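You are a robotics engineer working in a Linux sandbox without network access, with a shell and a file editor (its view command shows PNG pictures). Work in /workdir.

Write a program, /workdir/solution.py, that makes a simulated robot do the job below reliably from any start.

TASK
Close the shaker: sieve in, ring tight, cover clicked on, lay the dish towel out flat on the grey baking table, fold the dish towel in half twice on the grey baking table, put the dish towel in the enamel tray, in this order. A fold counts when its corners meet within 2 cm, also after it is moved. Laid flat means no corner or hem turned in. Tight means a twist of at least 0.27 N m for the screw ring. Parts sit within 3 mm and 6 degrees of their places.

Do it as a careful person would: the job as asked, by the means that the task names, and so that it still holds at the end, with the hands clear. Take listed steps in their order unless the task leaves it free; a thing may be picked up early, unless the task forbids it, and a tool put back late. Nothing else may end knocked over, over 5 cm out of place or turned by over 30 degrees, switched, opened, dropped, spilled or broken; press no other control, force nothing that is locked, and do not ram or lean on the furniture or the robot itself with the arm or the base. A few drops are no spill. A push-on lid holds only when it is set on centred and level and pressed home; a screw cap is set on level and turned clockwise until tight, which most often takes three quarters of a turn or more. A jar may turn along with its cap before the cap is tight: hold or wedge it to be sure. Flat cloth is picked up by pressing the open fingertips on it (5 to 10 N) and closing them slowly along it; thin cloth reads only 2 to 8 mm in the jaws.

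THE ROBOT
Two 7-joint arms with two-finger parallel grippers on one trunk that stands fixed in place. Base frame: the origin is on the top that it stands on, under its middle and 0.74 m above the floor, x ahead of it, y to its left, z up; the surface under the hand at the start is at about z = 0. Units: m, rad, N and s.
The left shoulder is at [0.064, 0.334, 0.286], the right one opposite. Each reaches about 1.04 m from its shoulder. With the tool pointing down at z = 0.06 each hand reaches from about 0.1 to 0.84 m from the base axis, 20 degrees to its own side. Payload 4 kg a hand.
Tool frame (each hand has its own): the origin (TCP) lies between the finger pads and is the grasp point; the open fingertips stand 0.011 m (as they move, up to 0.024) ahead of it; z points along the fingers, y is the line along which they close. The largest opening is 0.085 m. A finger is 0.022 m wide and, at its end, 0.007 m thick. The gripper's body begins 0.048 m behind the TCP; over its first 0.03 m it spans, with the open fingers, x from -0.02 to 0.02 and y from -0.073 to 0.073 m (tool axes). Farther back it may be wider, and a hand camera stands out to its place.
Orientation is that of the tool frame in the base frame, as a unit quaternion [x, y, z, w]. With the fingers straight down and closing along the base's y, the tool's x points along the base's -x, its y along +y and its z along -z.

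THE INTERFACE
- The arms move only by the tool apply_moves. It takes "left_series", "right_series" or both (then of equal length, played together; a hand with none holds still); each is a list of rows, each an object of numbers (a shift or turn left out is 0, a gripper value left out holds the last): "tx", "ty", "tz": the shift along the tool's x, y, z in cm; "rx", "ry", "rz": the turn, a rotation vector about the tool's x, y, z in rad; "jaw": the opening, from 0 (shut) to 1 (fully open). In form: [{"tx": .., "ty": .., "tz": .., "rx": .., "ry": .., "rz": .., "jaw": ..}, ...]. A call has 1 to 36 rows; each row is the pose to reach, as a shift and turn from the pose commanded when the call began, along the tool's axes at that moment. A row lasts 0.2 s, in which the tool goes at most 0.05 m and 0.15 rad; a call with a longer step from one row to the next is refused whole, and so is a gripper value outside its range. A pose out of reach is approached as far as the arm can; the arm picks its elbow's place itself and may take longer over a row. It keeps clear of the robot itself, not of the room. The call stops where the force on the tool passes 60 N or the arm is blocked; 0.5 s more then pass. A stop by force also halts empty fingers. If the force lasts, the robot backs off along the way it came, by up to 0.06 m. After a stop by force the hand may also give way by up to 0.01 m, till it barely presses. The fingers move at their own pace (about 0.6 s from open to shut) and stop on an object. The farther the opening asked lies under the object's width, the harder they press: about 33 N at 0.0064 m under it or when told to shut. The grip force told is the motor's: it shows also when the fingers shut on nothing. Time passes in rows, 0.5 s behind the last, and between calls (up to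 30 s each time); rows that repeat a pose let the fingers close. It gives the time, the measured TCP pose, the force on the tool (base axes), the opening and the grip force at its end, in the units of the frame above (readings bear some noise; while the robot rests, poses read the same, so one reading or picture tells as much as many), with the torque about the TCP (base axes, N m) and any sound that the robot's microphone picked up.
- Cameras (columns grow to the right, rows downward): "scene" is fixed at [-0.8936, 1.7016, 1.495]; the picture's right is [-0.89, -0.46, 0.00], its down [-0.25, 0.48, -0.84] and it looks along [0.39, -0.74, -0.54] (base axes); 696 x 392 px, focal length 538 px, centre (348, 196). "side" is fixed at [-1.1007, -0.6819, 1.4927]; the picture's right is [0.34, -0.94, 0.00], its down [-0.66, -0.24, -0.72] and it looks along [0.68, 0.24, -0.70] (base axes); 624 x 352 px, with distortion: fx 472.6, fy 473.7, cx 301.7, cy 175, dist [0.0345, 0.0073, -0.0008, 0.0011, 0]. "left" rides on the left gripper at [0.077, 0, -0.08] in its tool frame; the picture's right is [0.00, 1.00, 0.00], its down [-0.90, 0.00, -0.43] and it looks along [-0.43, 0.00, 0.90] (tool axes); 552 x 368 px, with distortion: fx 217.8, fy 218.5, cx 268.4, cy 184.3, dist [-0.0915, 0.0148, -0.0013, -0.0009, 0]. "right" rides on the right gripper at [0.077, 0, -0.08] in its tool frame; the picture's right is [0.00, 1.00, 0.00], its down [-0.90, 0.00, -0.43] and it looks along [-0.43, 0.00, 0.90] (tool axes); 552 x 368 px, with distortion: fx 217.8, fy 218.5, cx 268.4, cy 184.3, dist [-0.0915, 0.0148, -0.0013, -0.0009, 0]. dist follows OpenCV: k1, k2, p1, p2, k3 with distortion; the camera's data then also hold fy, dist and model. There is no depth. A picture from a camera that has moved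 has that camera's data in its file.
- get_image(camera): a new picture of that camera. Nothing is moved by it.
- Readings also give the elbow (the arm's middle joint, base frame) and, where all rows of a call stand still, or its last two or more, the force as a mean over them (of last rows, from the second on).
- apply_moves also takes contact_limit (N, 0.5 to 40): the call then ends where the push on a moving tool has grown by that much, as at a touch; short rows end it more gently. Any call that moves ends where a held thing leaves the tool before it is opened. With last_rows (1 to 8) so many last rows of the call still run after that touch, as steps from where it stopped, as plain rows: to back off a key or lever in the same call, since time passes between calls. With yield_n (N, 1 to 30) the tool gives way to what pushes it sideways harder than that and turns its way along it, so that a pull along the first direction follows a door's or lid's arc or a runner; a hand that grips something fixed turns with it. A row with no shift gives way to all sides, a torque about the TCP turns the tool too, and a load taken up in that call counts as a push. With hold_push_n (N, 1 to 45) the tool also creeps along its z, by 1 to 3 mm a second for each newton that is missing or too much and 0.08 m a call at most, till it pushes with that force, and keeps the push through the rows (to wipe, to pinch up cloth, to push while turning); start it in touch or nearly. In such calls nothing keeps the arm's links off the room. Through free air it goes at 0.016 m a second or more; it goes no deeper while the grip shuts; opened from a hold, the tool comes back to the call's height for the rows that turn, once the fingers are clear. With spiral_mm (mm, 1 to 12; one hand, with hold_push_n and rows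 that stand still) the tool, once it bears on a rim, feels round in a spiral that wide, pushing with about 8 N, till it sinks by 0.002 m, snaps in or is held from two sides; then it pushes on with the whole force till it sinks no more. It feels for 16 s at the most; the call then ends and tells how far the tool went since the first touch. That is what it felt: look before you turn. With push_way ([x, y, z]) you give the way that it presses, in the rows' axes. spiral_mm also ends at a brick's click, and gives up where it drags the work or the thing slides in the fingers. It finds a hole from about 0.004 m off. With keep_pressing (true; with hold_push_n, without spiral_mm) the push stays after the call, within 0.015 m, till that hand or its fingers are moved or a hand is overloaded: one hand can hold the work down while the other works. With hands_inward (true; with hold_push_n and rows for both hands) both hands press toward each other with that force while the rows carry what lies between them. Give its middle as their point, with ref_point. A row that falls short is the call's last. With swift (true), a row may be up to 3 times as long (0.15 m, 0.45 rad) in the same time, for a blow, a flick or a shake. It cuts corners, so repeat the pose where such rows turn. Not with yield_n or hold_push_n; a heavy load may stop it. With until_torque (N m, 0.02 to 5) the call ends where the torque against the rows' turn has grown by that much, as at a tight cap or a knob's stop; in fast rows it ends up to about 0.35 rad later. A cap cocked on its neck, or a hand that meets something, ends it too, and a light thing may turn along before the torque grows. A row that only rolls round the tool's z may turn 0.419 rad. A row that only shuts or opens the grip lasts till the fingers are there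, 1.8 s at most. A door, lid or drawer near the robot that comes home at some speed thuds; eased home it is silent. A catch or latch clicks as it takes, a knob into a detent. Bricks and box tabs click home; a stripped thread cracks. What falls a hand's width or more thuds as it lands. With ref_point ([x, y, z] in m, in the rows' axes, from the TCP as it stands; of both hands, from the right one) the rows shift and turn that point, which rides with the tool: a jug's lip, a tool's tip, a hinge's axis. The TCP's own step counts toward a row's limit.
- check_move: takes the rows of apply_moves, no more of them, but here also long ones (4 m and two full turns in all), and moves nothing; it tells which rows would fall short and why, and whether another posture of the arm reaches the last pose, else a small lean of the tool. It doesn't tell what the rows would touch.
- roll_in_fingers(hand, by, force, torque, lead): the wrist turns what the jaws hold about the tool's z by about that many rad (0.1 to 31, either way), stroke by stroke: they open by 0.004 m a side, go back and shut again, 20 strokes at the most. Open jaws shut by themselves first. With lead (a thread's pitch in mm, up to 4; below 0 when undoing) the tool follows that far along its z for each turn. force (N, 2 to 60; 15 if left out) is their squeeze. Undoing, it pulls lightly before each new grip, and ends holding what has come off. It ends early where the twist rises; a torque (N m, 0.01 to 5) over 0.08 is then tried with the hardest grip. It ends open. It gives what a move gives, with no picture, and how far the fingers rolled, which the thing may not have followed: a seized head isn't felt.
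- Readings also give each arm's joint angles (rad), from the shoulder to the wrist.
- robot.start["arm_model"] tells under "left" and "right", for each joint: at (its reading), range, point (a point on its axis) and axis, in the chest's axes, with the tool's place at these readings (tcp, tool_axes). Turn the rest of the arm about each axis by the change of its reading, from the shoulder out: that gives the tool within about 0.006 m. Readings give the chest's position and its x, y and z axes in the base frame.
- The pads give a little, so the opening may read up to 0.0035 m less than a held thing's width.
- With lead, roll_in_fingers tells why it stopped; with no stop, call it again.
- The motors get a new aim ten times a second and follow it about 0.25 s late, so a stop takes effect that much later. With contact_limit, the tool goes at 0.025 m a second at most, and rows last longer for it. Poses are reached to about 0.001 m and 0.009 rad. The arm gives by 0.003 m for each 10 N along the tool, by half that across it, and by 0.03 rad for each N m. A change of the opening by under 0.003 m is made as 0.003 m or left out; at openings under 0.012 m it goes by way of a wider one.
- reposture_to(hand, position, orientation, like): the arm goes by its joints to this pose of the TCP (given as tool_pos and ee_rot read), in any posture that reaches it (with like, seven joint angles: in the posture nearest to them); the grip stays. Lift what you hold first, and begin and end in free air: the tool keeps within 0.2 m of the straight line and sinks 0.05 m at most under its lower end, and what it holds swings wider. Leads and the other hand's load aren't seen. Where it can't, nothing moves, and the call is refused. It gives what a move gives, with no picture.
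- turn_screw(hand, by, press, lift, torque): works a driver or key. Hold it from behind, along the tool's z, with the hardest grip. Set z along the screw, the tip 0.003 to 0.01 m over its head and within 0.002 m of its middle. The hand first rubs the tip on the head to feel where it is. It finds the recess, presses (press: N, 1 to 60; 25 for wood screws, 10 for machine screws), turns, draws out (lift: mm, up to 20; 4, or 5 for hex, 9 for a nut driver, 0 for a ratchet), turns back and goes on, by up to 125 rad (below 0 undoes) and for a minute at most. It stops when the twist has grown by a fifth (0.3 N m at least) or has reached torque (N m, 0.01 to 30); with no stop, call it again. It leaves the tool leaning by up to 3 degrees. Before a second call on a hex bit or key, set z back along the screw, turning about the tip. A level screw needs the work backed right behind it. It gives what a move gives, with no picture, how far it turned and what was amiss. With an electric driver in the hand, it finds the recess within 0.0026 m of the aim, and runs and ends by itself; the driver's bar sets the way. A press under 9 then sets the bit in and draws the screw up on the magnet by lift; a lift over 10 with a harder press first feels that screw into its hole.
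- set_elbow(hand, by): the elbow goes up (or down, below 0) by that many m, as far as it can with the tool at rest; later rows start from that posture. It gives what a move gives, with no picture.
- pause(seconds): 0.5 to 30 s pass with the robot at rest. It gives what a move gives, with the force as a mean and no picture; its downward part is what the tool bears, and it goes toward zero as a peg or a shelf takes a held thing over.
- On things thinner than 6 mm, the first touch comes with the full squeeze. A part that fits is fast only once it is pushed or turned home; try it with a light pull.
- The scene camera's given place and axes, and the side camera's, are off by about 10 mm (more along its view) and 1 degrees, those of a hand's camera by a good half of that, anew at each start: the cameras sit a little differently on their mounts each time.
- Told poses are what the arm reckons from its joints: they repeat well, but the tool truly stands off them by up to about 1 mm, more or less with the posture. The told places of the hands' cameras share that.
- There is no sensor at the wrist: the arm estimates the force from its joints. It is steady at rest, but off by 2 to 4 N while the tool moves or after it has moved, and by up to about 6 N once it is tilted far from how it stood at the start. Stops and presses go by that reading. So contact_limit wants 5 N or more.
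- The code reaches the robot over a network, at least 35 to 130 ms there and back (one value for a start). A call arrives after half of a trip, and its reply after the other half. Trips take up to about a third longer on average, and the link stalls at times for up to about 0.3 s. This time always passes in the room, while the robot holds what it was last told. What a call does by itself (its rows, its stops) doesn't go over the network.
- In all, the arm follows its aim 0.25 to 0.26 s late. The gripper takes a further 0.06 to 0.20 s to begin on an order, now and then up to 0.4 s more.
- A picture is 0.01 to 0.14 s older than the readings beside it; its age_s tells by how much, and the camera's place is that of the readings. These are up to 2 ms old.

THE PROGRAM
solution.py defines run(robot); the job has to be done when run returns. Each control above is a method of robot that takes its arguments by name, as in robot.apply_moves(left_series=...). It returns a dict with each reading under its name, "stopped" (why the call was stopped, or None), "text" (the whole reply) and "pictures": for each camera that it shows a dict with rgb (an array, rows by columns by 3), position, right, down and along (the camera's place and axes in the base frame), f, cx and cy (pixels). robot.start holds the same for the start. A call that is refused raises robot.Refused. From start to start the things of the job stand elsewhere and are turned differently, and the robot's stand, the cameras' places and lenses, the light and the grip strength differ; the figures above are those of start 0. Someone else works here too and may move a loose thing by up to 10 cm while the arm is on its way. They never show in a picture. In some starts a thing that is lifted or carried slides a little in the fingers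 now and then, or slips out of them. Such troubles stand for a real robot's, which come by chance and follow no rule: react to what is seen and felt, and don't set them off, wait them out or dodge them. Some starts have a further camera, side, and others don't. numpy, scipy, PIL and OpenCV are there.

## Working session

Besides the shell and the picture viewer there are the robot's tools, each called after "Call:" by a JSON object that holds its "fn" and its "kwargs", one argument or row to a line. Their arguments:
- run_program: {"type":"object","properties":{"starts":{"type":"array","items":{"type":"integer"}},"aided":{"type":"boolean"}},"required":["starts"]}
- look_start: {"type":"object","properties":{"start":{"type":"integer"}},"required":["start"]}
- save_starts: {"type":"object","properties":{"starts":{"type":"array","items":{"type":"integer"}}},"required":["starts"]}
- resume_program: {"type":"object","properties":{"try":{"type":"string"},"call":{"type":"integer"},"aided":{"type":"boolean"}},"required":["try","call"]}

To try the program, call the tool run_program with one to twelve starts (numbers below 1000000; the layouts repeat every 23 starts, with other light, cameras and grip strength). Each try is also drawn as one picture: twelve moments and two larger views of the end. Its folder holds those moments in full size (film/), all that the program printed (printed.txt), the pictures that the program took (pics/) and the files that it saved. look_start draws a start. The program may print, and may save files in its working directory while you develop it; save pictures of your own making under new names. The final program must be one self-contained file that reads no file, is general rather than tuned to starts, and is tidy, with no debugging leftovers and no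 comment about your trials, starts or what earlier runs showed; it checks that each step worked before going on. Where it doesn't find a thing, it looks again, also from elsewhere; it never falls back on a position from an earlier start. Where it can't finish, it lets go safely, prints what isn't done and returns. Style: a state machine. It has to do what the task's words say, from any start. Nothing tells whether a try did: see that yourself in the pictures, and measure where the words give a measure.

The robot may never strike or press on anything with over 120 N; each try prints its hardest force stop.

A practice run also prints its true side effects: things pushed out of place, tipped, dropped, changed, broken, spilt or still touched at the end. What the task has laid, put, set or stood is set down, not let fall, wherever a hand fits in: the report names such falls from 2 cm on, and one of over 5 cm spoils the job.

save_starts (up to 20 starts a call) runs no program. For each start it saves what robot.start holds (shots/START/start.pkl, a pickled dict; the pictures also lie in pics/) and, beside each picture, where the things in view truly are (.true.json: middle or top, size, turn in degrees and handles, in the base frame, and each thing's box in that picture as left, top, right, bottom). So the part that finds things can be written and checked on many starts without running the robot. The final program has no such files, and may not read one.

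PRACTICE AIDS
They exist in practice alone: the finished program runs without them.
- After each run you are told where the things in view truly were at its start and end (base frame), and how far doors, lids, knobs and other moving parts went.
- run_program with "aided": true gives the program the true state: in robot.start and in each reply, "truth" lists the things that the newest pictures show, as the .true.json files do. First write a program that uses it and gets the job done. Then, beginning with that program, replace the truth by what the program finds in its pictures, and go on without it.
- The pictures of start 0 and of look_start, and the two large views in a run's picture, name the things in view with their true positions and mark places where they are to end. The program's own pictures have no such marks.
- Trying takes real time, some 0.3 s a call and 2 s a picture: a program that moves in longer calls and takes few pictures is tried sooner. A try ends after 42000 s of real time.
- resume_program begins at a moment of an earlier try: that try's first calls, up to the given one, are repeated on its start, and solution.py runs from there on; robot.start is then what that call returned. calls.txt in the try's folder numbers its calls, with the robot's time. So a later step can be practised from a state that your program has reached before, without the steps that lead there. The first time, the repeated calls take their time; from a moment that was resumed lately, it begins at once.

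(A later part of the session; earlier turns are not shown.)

View /workdir/v/m.png

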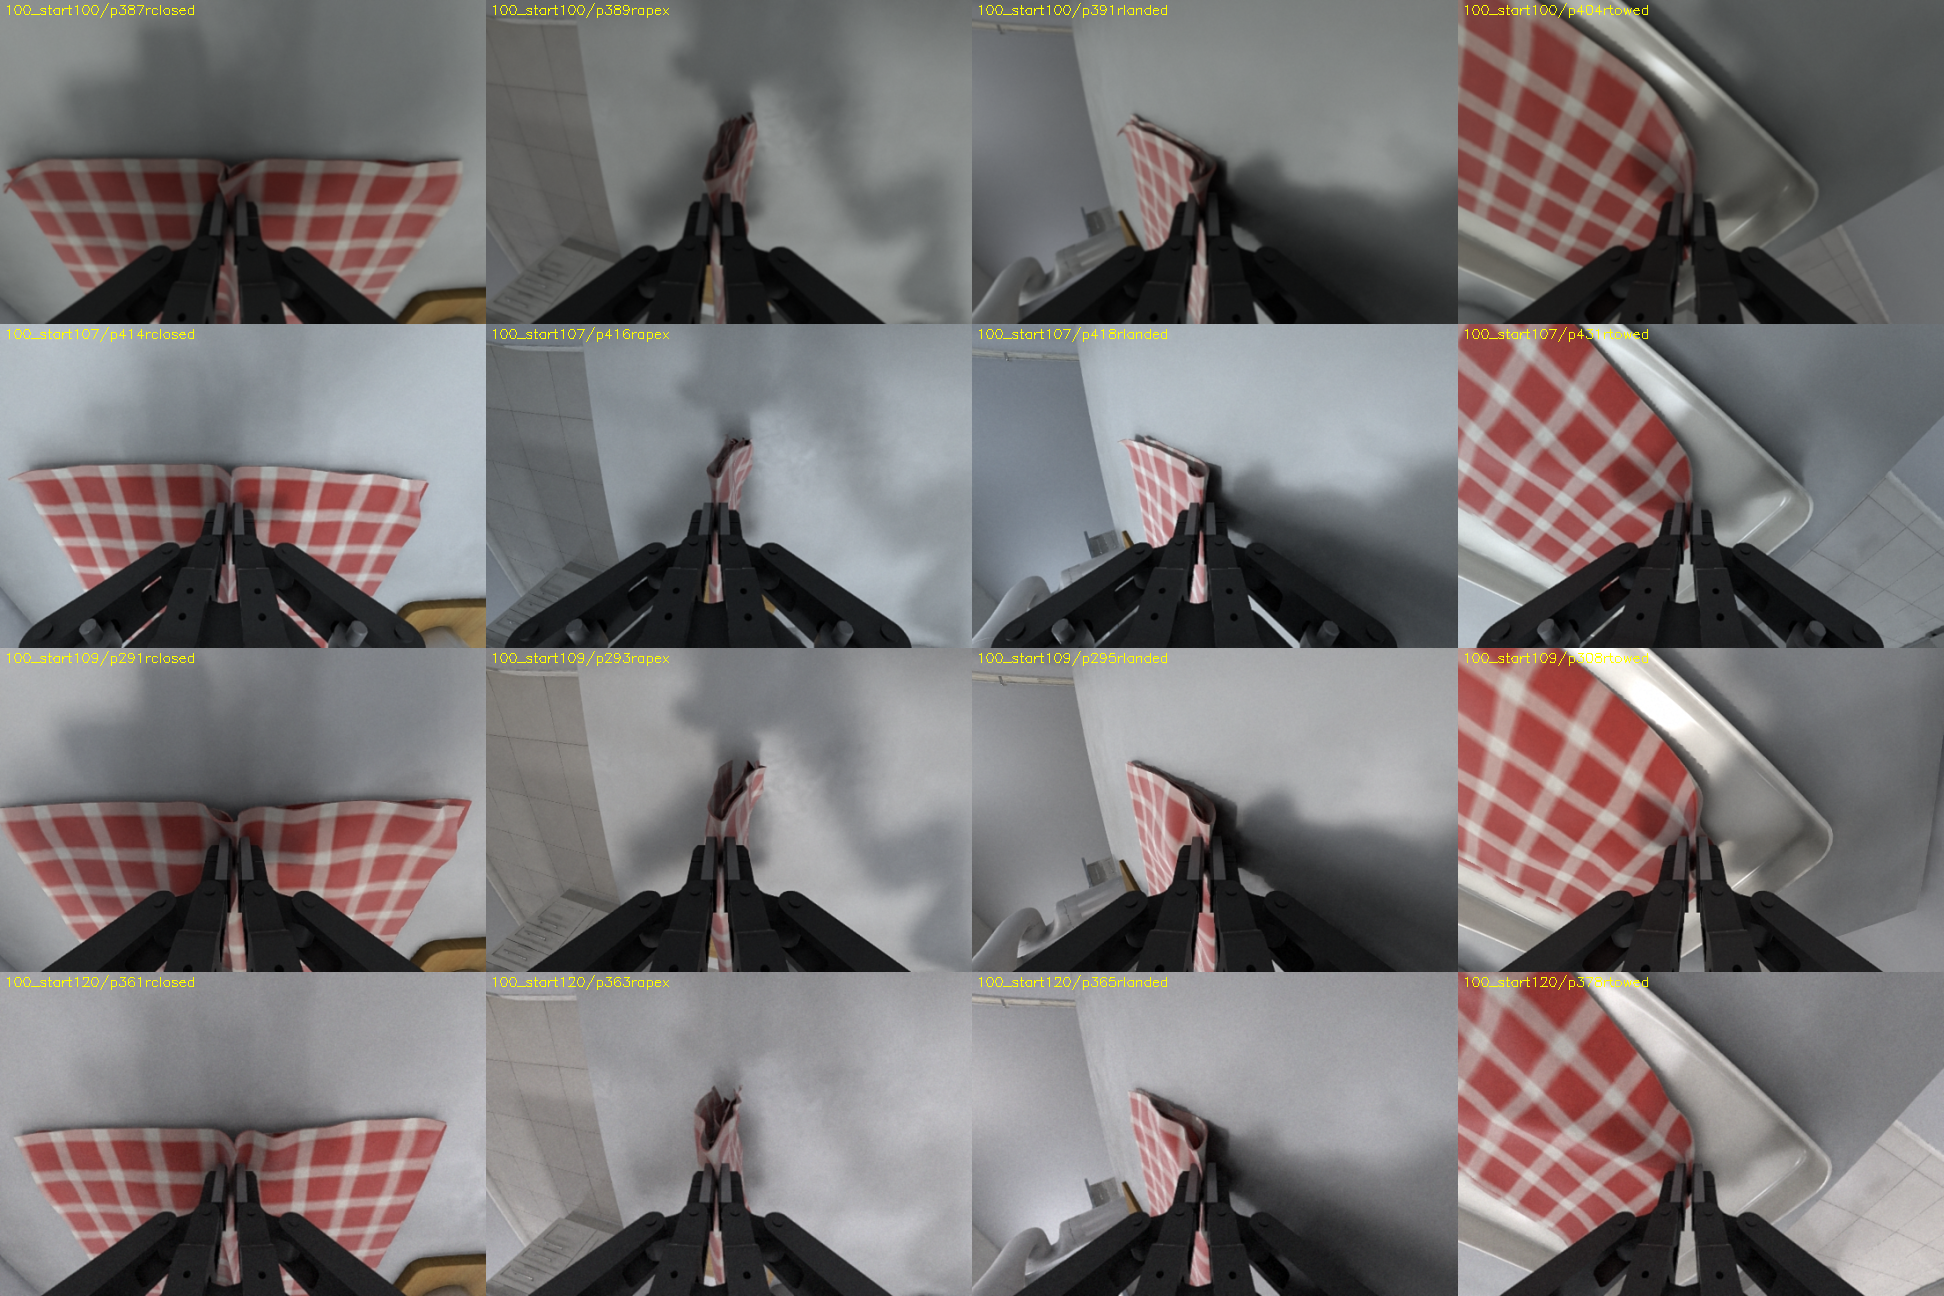

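```bash
cd /workdir; wc -l src/*.py; cat src/f_towel.py
```

```text
   279 src/a_base.py
   160 src/b_view.py
   189 src/c_parts.py
   432 src/d_shaker.py
   212 src/e_sight.py
   494 src/f_towel.py
   194 src/z_main.py
  1960 total


# ---------------------------------------------------------------- handling the towel

THINNEST = 0.0013               # jaws that read less have only nipped the hem


def touching(point, axes, width, clearance, out):
    """Where the TCP stands when the pads are just over a point near an edge of the cloth; `out` leads off the cloth.

    A pitched hand touches with one corner of each pad, which has to be on the cloth as well as the pad's middle.
    """
    raised = axes[:, 0] * np.clip(0.11 * axes[2, 0], -0.011, 0.011)
    share = np.clip(0.5 - 0.7 * unit(raised) @ out, 0, 1)
    return at_height(point, clearance) - axes[:, 2] * tip_ahead(width) + raised * (share, share, 1)


def holding(point, axes, width=None):
    """The pose in which the shut fingertips are at a point."""
    return to(point - axes[:, 2] * tip_ahead(0), axes, width)


def leaning(way, angle):
    """The turn that leans a hand's wrist toward a level direction."""
    return turned(np.cross(Z, way) * angle)


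def trailing(depth, run):
    """Steps (along, up) that lay hanging cloth down such that its hem is drawn along from the first touch."""
    lying = np.array([length for length in (1e-4, 0.012, 0.03, 0.06, 0.1, 0.15, 0.2) if length < 0.7 * depth])
    pull, hanging = 0.4 * lying, depth - lying
    drawn = (run - depth) * 0.8 * np.minimum(0.3 + lying / 0.02, 1)
    return [*zip(drawn + lying + pull * np.arcsinh(hanging / pull), np.hypot(hanging, pull) - pull), (run, 0.013)]


def outward(corners):
    """The ways in which the corners of a polygon point."""
    sides = unit(np.roll(corners, -1, axis=0) - corners)
    return unit(np.roll(sides, 1, axis=0) - sides)


def off_wall(position):
    """The nearest place in which a hand can turn freely."""
    return np.minimum(position, (0.6, 1, 1))


def yaw_of(axes):
    return heading(axes[:, 1]) - PI / 2


def wrist_roll(hand, position, yaw):
    """About how far the last joint of a hand that points down is from the middle of its range."""
    return wrapped(yaw - PI - heading(position - SHOULDER[hand]))


def pinch_axes(hand, point, way, turn=0.0):
    """A hand's axes for a pinch that closes along `way` as nearly as reach allows and can then make that turn."""
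    offset, pitch = np.mgrid[-1.5:1.51:0.05, -0.6:0.61:0.025].reshape(2, -1)
    easy = heading(point - SHOULDER[hand]) + PI + 0.4 * SIDE[hand] - turn / 2
    yaw = easy + wrapped(heading(way) + PI / 2 + offset - easy, PI)
    wrist = norm((point - SHOULDER[hand])[:2] + 0.31 * (np.sin(pitch) * [np.cos(yaw), np.sin(yaw)]).T)
    centres, radii = hand_spheres(-Z * tip_ahead(0), np.eye(3), 0.04)
    wallward = -np.c_[np.cos(yaw) * np.cos(pitch), np.sin(yaw), np.cos(yaw) * np.sin(pitch)]
    body = point[0] + (wallward @ centres.T + radii - 0.07 * centres[:, 2])[:, -10:].max(axis=1)
    trouble = np.abs(wrist - np.clip(wrist, 0.275, 0.7)) + np.maximum(body + 0.016 - WALL_X, 0)
    best = np.argmin(offset ** 2 + pitch ** 2 + 100 * trouble)
    return down(yaw[best], pitch[best])


def corner_keys(spots):
    """Given a point and the way out at a corner for each hand: key poses by the fingertips' inset and height."""
    axes = {h: pinch_axes(h, *spots[h]) for h in spots}

    def key(inset, height, lean=0.0, width=None):
        tilted = {h: leaning(out, lean) @ axes[h] for h, (_, out) in spots.items()}
        return {h: to(touching(point - out * inset, tilted[h], 0, height, out), tilted[h], width)
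                for h, (point, out) in spots.items()}

    return key


class Towel:
    """What all work on the towel shares: looking at it, pinching it up and letting it go."""

    MIDDLE = vec(0.48, 0, 0)    # of the free part of the table in front of both arms
    SURVEY = {h: to((0.49, 0.18 * SIDE[h], 0.28), inward(h, 0), OPEN) for h in HANDS}
    ASIDE = {h: to((0.47, 0.45 * SIDE[h], 0.25), inward(h, 0.6), OPEN) for h in HANDS}

    def __init__(self, arms, eyes, board, red_things):
        self.arms, self.eyes, self.board = arms, eyes, board
        self.red_things = red_things    # outlines of what must not be taken for the towel

    def take_posture(self):
        self.arms.go({h: to(at_height(self.arms.place(h), 0.28), width=OPEN) for h in HANDS})
        for hand in HANDS[::-1]:
            self.arms.reposture(hand, *self.SURVEY[hand][:2])

    def approach(self, key):
        """Move empty hands through free air; each wrist turns away from the wall, and the way that it can go."""
        arms, keys = self.arms, [{}, {}, {}]
        for hand, (goal, axes, width) in key.items():
            start, now = arms.place(hand), arms.axes(hand)
            turn = (wrist_roll(hand, goal, yaw_of(axes)) - wrist_roll(hand, start, yaw_of(now))
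                    + heading(goal - SHOULDER[hand]) - heading(start - SHOULDER[hand]))
            if start[0] > 0.6:
                keys[0][hand] = to(off_wall(start))
            if abs(turn) > 2.8:
                keys[1][hand] = to(off_wall(at_height((start + goal) / 2, max(start[2], goal[2]))),
                                   down(yaw_of(now) + turn / 2), width)
            keys[2][hand] = to(off_wall(goal), axes, width)
        for part in keys + [key] * any(goal[0] > 0.6 for goal, _, _ in key.values()):
            if part:
                arms.leave(part)

    def outline(self, *hands, centre=MIDDLE, reach=(0.25, 0.38), height=0.002):
        outline = Outline(Plan([self.eyes.look(h) for h in hands], centre, reach, self.red_things, height))
        draw(self.arms, outline)  # DEV
        return outline

    def survey(self, height=0.002):
        """Look down on the working area with both cameras; a flipped wrist or a drifted elbow is set right."""
        with contextlib.suppress(Failed):
            self.approach(self.SURVEY)
        for hand, (position, axes, _) in self.SURVEY.items():
            joints = self.arms.reading[hand + '_joint angles']
            if joints[5] < 0 or abs(joints[2]) > 1.1 or norm(self.arms.place(hand) - position) > 0.01:
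                self.arms.reposture(hand, position, axes)
        return self.outline(*HANDS, height=height)

    def find(self):
        """Points of the towel, wherever it lies."""
        stations = [('right', (0.36, -0.22, 0.24), down(1.1 * PI)), *[(h, *self.SURVEY[h][:2]) for h in HANDS],
                    ('right', (0.42, -0.6, 0.28), down(0.8 * PI, 0.1)), ('left', (0.38, 0.3, 0.28), down(PI))]
        for hand, position, axes in stations:
            points = red_patch(self.eyes.look_from(hand, vec(*position), axes), self.red_things)
            if points is not None:
                return points
        raise Failed('the towel was not found')

    def clear(self, tip):
        """Whether the fingers have room round a tip."""
        return self.board.beyond(tip.place)[0] > 0.04 and tip.place[0] < WALL_X - 0.03

    def holds(self, hand):
        return 0.0006 < self.arms.width(hand) < 0.02

    def check_hold(self, *hands):
        for hand in hands:
            if not self.holds(hand):
                raise Failed(f'the {hand} hand does not hold the towel')

    def pinch(self, spots, width, push=7, clearance=0.004, step=0.0, until=0.0):
        """Pinch the cloth up from the table; spots gives a point, the hand's axes and the way out for each hand.

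        Where the outer finger stands beside the cloth, the hand tilts so that it is lower by `step`.
        """
        arms, widths = self.arms, [width] * 3 + list(np.arange(width - 0.01, max(until + 0.004, 0.012), -0.01)) + [until]

        def tilted(hand, opening):
            _, axes, out = spots[hand]
            return leaning(out, math.asin(step / (max(opening, 0.016) + 0.004))) @ axes

        def pose(hand, opening):
            shift = (tilted(hand, width) - tilted(hand, opening))[:, 2] * 0.02
            return goals[hand] + shift, tilted(hand, opening), opening

        goals = {h: touching(spots[h][0], tilted(h, width), width, clearance, spots[h][2]) for h in spots}
        self.approach({h: to(goals[h] + Z * 0.06, tilted(h, width), width) for h in spots})
        arms.leave({h: to(goals[h]) for h in spots})
        rows = {h + '_series': arms.series(h, [pose(h, w) for w in widths]) for h in spots}
        arms.call('apply_moves', **rows, hold_push_n=push)
        snap(self.eyes, 'shut', list(spots))  # DEV

    def release(self, *hands, width=0.04):
        """Open these hands where they are and lift them off the cloth."""
        self.arms.leave({**{h: to(width=width) for h in hands}, 'rows': 2})
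        self.arms.leave({h: to(self.arms.place(h) + Z * 0.06) for h in hands})

    def check_layers(self, hands, thinnest, thickest):
        """Let go again unless the jaws' openings show the right number of layers."""
        if not all(thinnest < self.arms.width(h) < thickest for h in hands):
            self.release(*hands, width=0.05)
            raise Failed('the fingers did not get the right layers')

    def let_go(self):
        """Lay down in the working area what the hands still hold, and open them."""
        arms, held = self.arms, [h for h in HANDS if self.holds(h)]
        arms.leave({h: to(at_height(arms.place(h), max(arms.place(h)[2], 0.09)), None, 0 if h in held else 0.04) for h in HANDS})
        goals = {h: vec(0.47, arms.place(h)[1], 0.04) for h in held}
        if len(held) == 1:
            self.approach({OTHER[held[0]]: self.ASIDE[OTHER[held[0]]]})
            goals[held[0]][1] = 0.28 * SIDE[held[0]]
        if held:
            arms.leave({h: to(goals[h] + Z * 0.05, down(yaw_of(arms.axes(h)))) for h in held})
            arms.leave({h: to(goals[h]) for h in held})
            self.release(*held)


class Spreading(Towel):
    """Untangles the towel and lays it out flat, with its long sides across in front of the robot."""

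    NEAR, FAR = 0.28, 0.7       # between which the towel is laid

    def pinch_tips(self, tips, turns, inset=0.012, width=0.046):
        """Pinch up tips of the towel, such that the hands can make these turns afterwards."""
        points = {h: tip.place - tip.out * inset for h, tip in tips.items()}
        self.pinch({h: (points[h], pinch_axes(h, points[h], tip.out, turns[h]), tip.out) for h, tip in tips.items()},
                   width, step=0.0012)
        self.arms.leave({h: to(self.arms.place(h) + Z * 0.025) for h in tips})

    def take(self, hand, tip):
        """Grip the towel at a tip, or farther in if the hand stays empty."""
        for inset, width in ((0.011, 0.042), (0.022, 0.07)):
            self.pinch_tips({hand: tip}, {hand: 0}, inset, width)
            if THINNEST < self.arms.width(hand) < 0.012:
                return
            self.release(hand)
        raise Failed('the towel could not be pinched up')

    def take_first(self):
        """Grip the towel by the tip that sticks out farthest; tells with which hand."""
        points = self.find()
        centre = np.median(points, axis=0)
        hand = 'left' if centre[1] > 0.05 else 'right'
        end = points[np.argmax(norm(points - centre) - 2 * np.maximum(0.2 - points[:, 0], 0))]
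        axes = pinch_axes(hand, end, np.cross(Z, end - SHOULDER[hand]))
        self.approach({hand: holding(at_height(end, 0.13), axes, OPEN), OTHER[hand]: self.ASIDE[OTHER[hand]]})
        outline = self.outline(hand, centre=end, reach=(0.2, 0.2))
        tips = [tip for tip in outline.tips() if norm(tip.place - end) < 0.07 and self.clear(tip)]
        if not tips:
            raise Failed('the towel shows no tip')
        tip = max(tips, key=lambda tip: norm(tip.place - centre) - 0.1 * tip.angle)
        say('first', hand, end, tip.place, tip.out, tip.angle)  # DEV
        self.take(hand, tip)
        return hand

    def drag(self, hand):
        """Let the towel hang from one hand and draw it out across the table; gives its outline."""
        arms, other = self.arms, OTHER[hand]

        def pose(y, z, pitch):
            return {hand: to((0.47, SIDE[hand] * y, z), inward(hand, pitch), 0)}

        self.approach({other: self.ASIDE[other]})
        arms.go({hand: to(off_wall(at_height(arms.place(hand), 0.15)))}, pose(0.05, 0.48, 1.1), pose(-0.2, 0.61, 1.42),
                pose(-0.28, 0.61, 1.42), soft=3)
        snap(self.eyes, 'hang', [other])  # DEV
        arms.go(pose(-0.17, 0.55, 1.35), pose(0.1, 0.29, 1.0), {**pose(0.34, 0.06, 0.6), other: self.SURVEY[other]},
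                pose(0.4, 0.04, 0.6), soft=3)
        self.check_hold(hand)
        return self.outline(other)

    def untangle(self, tips=()):
        """Hand over hand until two opposite corners are held, then lay the towel out by them."""
        arms, tip = self.arms, min(tips, key=lambda tip: tip.angle, default=None)
        if tip is None:
            hand = self.take_first()
        else:
            hand = 'left' if tip.place[1] > 0 else 'right'
            self.approach({OTHER[hand]: self.ASIDE[OTHER[hand]]})
            self.take(hand, tip)
        for least in (0.55, 0.44, 0.44, 0):
            tips, other = self.drag(hand).tips(), OTHER[hand]
            if not tips:
                raise Failed("the towel's tail is not in view")
            tail = max(tips, key=lambda tip: norm(tip.place - arms.place(hand)))
            length = norm((tail.place - arms.place(hand))[:2])
            say('tail', tail.place, tail.angle, 'length', length)  # DEV
            self.take(other, tail)
            if length > least:
                return self.lay_out({h: inward(h, 0) for h in HANDS}, 1, 0.28, 0.28)
            self.release(hand)
            hand = other

    def spread(self, ends, centre):
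        """Lift the towel by the ends of a long hem and lay it out with the other side up."""
        tips = dict(zip(HANDS, sorted(ends, key=lambda end: -end.place[1])))
        way = np.sign(np.cross(centre - tips['right'].place, tips['left'].place - tips['right'].place)[2])
        turns = {h: wrapped(heading(vec(-way, -SIDE[h])) - heading(tips[h].out)) for h in HANDS}
        say('spread', way, turns)  # DEV
        self.pinch_tips(tips, turns)
        self.check_layers(HANDS, THINNEST, 0.005)
        yaws = {h: yaw_of(self.arms.axes(h)) + turns[h] for h in HANDS}
        self.lay_out({h: down(yaws[h] + wrapped(-way * SIDE[h] * PI / 4 - yaws[h], PI)) for h in HANDS}, way, 0.26, 0.32)

    def lay_out(self, upright, way, widest, depth):
        """Let the towel hang between the hands, `depth` long, and lay it down along x, this way."""
        arms, start = self.arms, self.NEAR if way > 0 else self.FAR
        half = min(widest, norm((arms.place('left') - arms.place('right'))[:2]) / 2 - 0.01)

        def both(run, z, aside=0.0, width=0):
            x = start + way * run
            lean = leaning(-X, np.interp(x, (0.3, 0.6, 0.7), (-0.15, 0.2 + 0.4 * z, 0.35 + 1.1 * z)))
            return {h: holding(vec(x, SIDE[h] * (half + aside), z), lean @ leaning(Y * SIDE[h], 0.5) @ upright[h], width)
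                    for h in HANDS}

        arms.go({h: to(off_wall(at_height(arms.place(h), 0.1))) for h in HANDS}, both(0.2, 0.28), both(0.08, 0.37), both(0, 0.37), soft=3)
        self.check_hold(*HANDS)
        arms.go(both(0, 0.37, widest - half), step=0.003, contact_limit=6)
        half = np.subtract(*[arms.place(h) + arms.axes(h)[:, 2] * tip_ahead(0) for h in HANDS])[1] / 2 - 0.003
        snap(self.eyes, 'taut', ['left'])  # DEV
        run = depth + 0.04
        arms.go(both(0, depth + 0.015), *[both(*step) for step in trailing(depth, run)], soft=3)
        self.check_hold(*HANDS)
        snap(self.eyes, 'laid')  # DEV
        arms.go({**both(run, 0.016, 0, 0.03), 'rows': 2})
        arms.leave(both(run, 0.07, 0.02, None))

    def in_place(self, corners):
        """Whether the towel lies such that both hands can work on it."""
        return (unit(corners[1] - corners[0])[1] > 0.97 and abs(corners[:, 1].mean()) < 0.06
                and self.NEAR < corners[:, 0].min() and corners[:, 0].max() < self.FAR - 0.007)

    def square_up(self, corners):
        """Take the skew out of the weave: press on the ends of the shorter diagonal and draw them apart."""
        arms, (left, right) = self.arms, corners[[1, 3] if skew(corners) > 0 else [2, 0]]
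        key = corner_keys({'left': (left, unit(left - right)), 'right': (right, unit(right - left))})
        pulls = np.clip(np.arange(-3, 8) / 5, 0, 1) * (0.0055 + 0.28 * abs(skew(corners)))
        self.approach(key(0.05, 0.05, width=0))
        arms.leave(key(0.05, 0.003))
        arms.call('apply_moves', hold_push_n=14, **{h + '_series': arms.series(h, [key(0.05 - pull, 0.003)[h] for pull in pulls]) for h in HANDS})
        arms.leave({h: to(arms.place(h) + Z * 0.05) for h in HANDS})

    def size_up(self, spots):
        """Look at corners from over the towel and from straight above: a tip that stands up shifts between the views."""
        key, sights = corner_keys(spots), {h: [] for h in spots}
        for move, inset in ((self.approach, 0.125), (self.arms.leave, 0.008)):
            move(key(inset, 0.04, width=0.06))
            for hand, (corner, out) in spots.items():
                view = self.eyes.look(hand)
                reach, breadth = Outline(Plan([view], corner - out * 0.04, (0.12, 0.12), self.red_things, 0.001)).nose(corner, out)
                sights[hand].append((reach, breadth, (corner + out * reach - view.place) @ out / view.place[2]))
        found = {}
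        for hand, (corner, out) in spots.items():
            (reach, own_reach), breadths, slants = np.transpose(sights[hand])
            height = (reach - own_reach) / (slants[0] - slants[1])
            found[hand] = Corner(corner + out * (own_reach - max(height, 0.004)), height, max(breadths.min() / 2, -own_reach))
            say('CORNER', hand, mm(corner[:2]), 'reach', mm([reach, own_reach]), 'breadth', mm(breadths), 'height', mm(height), 'true', nearest_corner(self.arms, corner, out))  # DEV
        return found

    def bend_back(self, spots):
        """Grip standing tips clear of the table and bend them the other way by peeling them back; tells which hands did."""
        arms, key = self.arms, corner_keys(spots)
        arms.leave(key(0, 0.003, width=0.055))
        arms.leave({**key(0, 0.003, width=0), 'rows': 3})
        held = [h for h in spots if self.holds(h)]
        if held:
            key = corner_keys({h: spots[h] for h in held})
            with contextlib.suppress(Parted):
                arms.go(key(0.005, 0.02), key(0.04, 0.04, 0.15), key(0.075, 0.02, 0.3), key(0.08, 0.005, 0.3), {'rows': 2},
                        key(0.05, 0.035), key(0.004, 0.014), step=0.02)
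        self.release(*spots, width=0.035)
        return held

    def smooth(self, corners, most):
        """Take the creases out of two corners, one for each hand, if they stand up or lack more than `most`."""
        spots, seen = dict(corners), {}
        for tries_left in (3, 2, 1, 0):
            seen.update(self.size_up(spots))
            creased = {h: (seen[h].crease, out) for h, (_, out) in spots.items() if seen[h].lack > most or seen[h].height > 0.0045}
            held = self.bend_back(creased) if creased and tries_left else ()
            spots = {h: spots[h] for h in creased if h in held or seen[h].height > 0.006}
            if not spots:
                break
        return seen

    def wipe(self, corner, out, missing):
        """Wipe a corner outward, which opens it if it lies turned over on top, and press it down."""
        hand = 'left' if corner[1] > 0 else 'right'
        key, start = corner_keys({hand: (corner, out)}), 0.045 + 2 * missing
        self.approach(key(start, 0.05, width=0))
        for step in (key(start, 0.0045), {**key(0.008, 0.004), 'rows': 6}, {**key(0.008, -0.001), 'rows': 2}, key(0.008, 0.05)):
            self.arms.leave(step)
        snap(self.eyes, 'wiped', [hand])  # DEV


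class Folding(Towel):
    """Folds the towel by lifting it along a middle line and laying it down again, and draws it into the tray."""

    OVER_TRAY = [to(position, down(yaw * PI), OPEN)
                 for position, yaw in (((0.2, -0.63, 0.31), 0.8), ((0.36, -0.6, 0.33), 1), ((0.2, -0.74, 0.3), 0.6))]

    def grip_line(self, ends, insets, axes, width, clearance, until=0.0):
        """Pinch the towel up across a line, near both its ends; the jaws are pressed down `until` that opening."""
        outs = {h: unit(ends[h] - ends[OTHER[h]]) for h in HANDS}
        say('LINE', mm(ends['left']), mm(ends['right']))  # DEV
        self.pinch({h: (ends[h] - outs[h] * inset, axes[h], outs[h]) for h, inset in zip(HANDS, insets)},
                   width, 10, clearance, until=until)
        self.arms.leave({h: to(self.arms.place(h) + Z * 0.008) for h in HANDS})
        self.arms.leave({**{h: to(width=0) for h in HANDS}, 'rows': 4})
        snap(self.eyes, 'closed')  # DEV

    def centred(self, ends, axes, width):
        """The ends of the upper layer's middle line, from close by.

        At the crease it lies halfway between the edges. At the hems, where the lower layer may stick out, a stripe shows it.
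        """
        along = unit(ends['left'] - ends['right'])
        across = np.cross(Z, along)
        self.approach({h: to(ends[h] - along * SIDE[h] * 0.017 + Z * 0.09, axes, width) for h in HANDS})
        (middle, stripe), (other_middle, other_stripe) = (
            Plan([self.eyes.look(h)], ends[h], (0.22, 0.1), self.red_things, 0.004).section(ends[h], across, -along * SIDE[h]) for h in HANDS)
        say('CENTRED', mm(list(ends.values())), np.round(vec(middle, stripe, other_middle, other_stripe) * 1000, 1))  # DEV
        return {'left': ends['left'] + across * middle, 'right': ends['right'] + across * (other_stripe + middle - stripe)}

    def fold(self, depth, drag, end, turn, way, leans, lowest):
        """Lift the gripped line, turn it, and lay the towel down along `way`, dragging it, till the line is at `end`."""
        arms, run = self.arms, depth + drag
        held = {h: (arms.place(h) + arms.axes(h)[:, 2] * tip_ahead(0), arms.axes(h)) for h in HANDS}
        middle, start = sum(point for point, _ in held.values()) / 2, end - way * run

        def both(place, z, share, turn=turn, width=0, back=0.0):
            spin, tilts = turned(Z * turn), {h: leaning(way, lean * share) for h, lean in zip(HANDS, leans)}
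            return {h: holding(at_height(place + spin @ (point - middle), z) + tilts[h][:, 2] * back, tilts[h] @ spin @ axes, width)
                    for h, (point, axes) in held.items()}

        shares = np.linspace(0, 1, 2 + int(abs(turn) / 0.4))
        arms.go(both(middle, depth * 0.8, 0, 0),
                *[both(middle + (start - middle) * u, depth + 0.028, 0.2 * u, turn * u) for u in shares], soft=3)
        self.check_hold(*HANDS)
        snap(self.eyes, 'apex', ['right'])  # DEV
        steps = trailing(depth, run - 0.015) + [(run, lowest)]
        arms.go(*[both(start + way * along, up, np.interp(along / (run - 0.015), (0.3, 1), (0.2, 1))) for along, up in steps], soft=3)
        self.check_hold(*HANDS)
        snap(self.eyes, 'landed', ['right'])  # DEV
        arms.leave({**both(end, 0.018, 1, width=0.025), 'rows': 2})
        arms.leave(both(end + way * 0.01, 0.02, 0.6, width=None, back=0.06))

    def first_fold(self, outline, corners):
        """The short hems come together; the crease ends up on the left."""
        ends = {'left': outline.middle(*corners[:2]), 'right': outline.middle(*corners[2:])}
        back, far = unit(ends['right'] - ends['left']), ends['left'][0]
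        off_the_wall = {'left': np.interp(far, (0.65, 0.7), (0.25, 0.6)), 'right': np.interp(far, (0.65, 0.7), (0, 0.55))}
        self.grip_line(ends, (0.017, 0.017), {h: leaning(back, off_the_wall[h]) @ down(heading(back)) for h in HANDS}, 0.046, 0.003)
        self.check_layers(HANDS, THINNEST, 0.007)
        self.fold(LONG / 2 - 0.012, 0.1, vec(0.46, 0.13, 0), -heading(-back), Y, (0.6, 0.6), 0.013)

    def second_fold(self, outline, corners):
        """The long hems come together; the new crease ends up on the right."""
        ends = dict(zip(HANDS, sorted((outline.middle(*corners[:2]), outline.middle(*corners[2:])), key=lambda end: -end[1])))
        yaw, way = heading(ends['left'] - ends['right']), unit(vec(0.1, -1, 0))
        ends = self.centred(ends, down(yaw), 0.052)
        self.grip_line(ends, (0.017, 0.032), dict.fromkeys(HANDS, down(yaw)), 0.052, 0.006, until=0.022)
        self.check_layers(HANDS, 0.0028, 0.007)
        self.fold(SHORT / 2 - 0.015, 0.13, vec(0.44, -0.09, 0), wrapped(heading(way) - PI / 2 - yaw), way, (0.7, 0.9), 0.009)

    def find_tray(self):
        views = []
        for station in self.OVER_TRAY:
            self.approach({**self.SURVEY, 'right': station})
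            views.append(self.eyes.look('right'))
            try:
                return Tray(views)
            except Failed:
                pass
        raise Failed('the tray was not found')

    @staticmethod
    def tow_path(tip, back, tray):
        """The way for the towing fingers, from a curve for the point 0.2 m behind them that the towel turns about."""
        trail = tray.axes @ turned(Z * 0.68)[:, 0]
        first, last = tip + back * 0.225, tray.centre - tray.axes @ (0.092, 0.057, 0) + trail * 0.2
        knots = np.array([first, (0.44, -0.33, 0), last + trail * 0.16, last])
        curve = CubicHermiteSpline((0, 1), knots[::3], 3 * np.diff(knots, axis=0)[::2])
        shares = np.linspace(0.12, 1, 10)
        return curve(shares) + 0.2 * unit(curve(shares, 1)), unit(curve(shares, 1))

    def put_away(self, corners, tray):
        """Grip all layers at the corner where the creases meet, and tow the towel over the table into the tray."""
        arms, index = self.arms, np.argmin(corners @ (1, 1, 0))
        tip, out = corners[index], outward(corners)[index]
        axes = pinch_axes('right', tip, out, 0.3)
        self.pinch({'right': (tip - out * 0.0255, axes, out)}, 0.065, 8, 0.008, step=0.0048)
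        self.check_layers(('right',), 0.0028, 0.018)
        keys = [holding(at_height(tip - out * 0.01, 0.021), axes, 0)]
        points, ways = self.tow_path(tip, unit(corners[index - 2] - tip), tray)
        for point, way in zip(points, ways):
            aside = (point - SHOULDER['right']) * [1, 1, 0]
            lean = leaning(unit(aside), np.clip((0.29 - norm(aside)) / 0.3, 0, 0.5))
            height = min(np.interp(tray.beyond(point), (0.03, 0.16), (0.09, 0.022)), 0.04 + 0.7 * norm(point - points[-1]))
            keys.append(holding(at_height(point, height), lean @ turned(Z * (heading(way) - heading(out))) @ axes))
        arms.move('right', *keys, to(keys[-1][0] - Z * 0.024), soft=3)
        self.check_hold('right')
        snap(self.eyes, 'towed', ['right'])  # DEV
        self.release('right', width=0.03)

    def lies_in(self, tray):
        """Whether all of the towel lies inside the tray's rim."""
        self.approach({'right': self.OVER_TRAY[0]})
        view = self.eyes.look('right')
        outline = Outline(Plan([view], tray.centre, (0.26, 0.26), height=0.012))
        draw(self.arms, outline)  # DEV
        say('INSIDE', Tray([view]).beyond(outline.points).max(), outline.rectangle(LONG / 2, SHORT / 2, 0.03) is not None)  # DEV
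        return Tray([view]).beyond(outline.points).max() < 0.005
```

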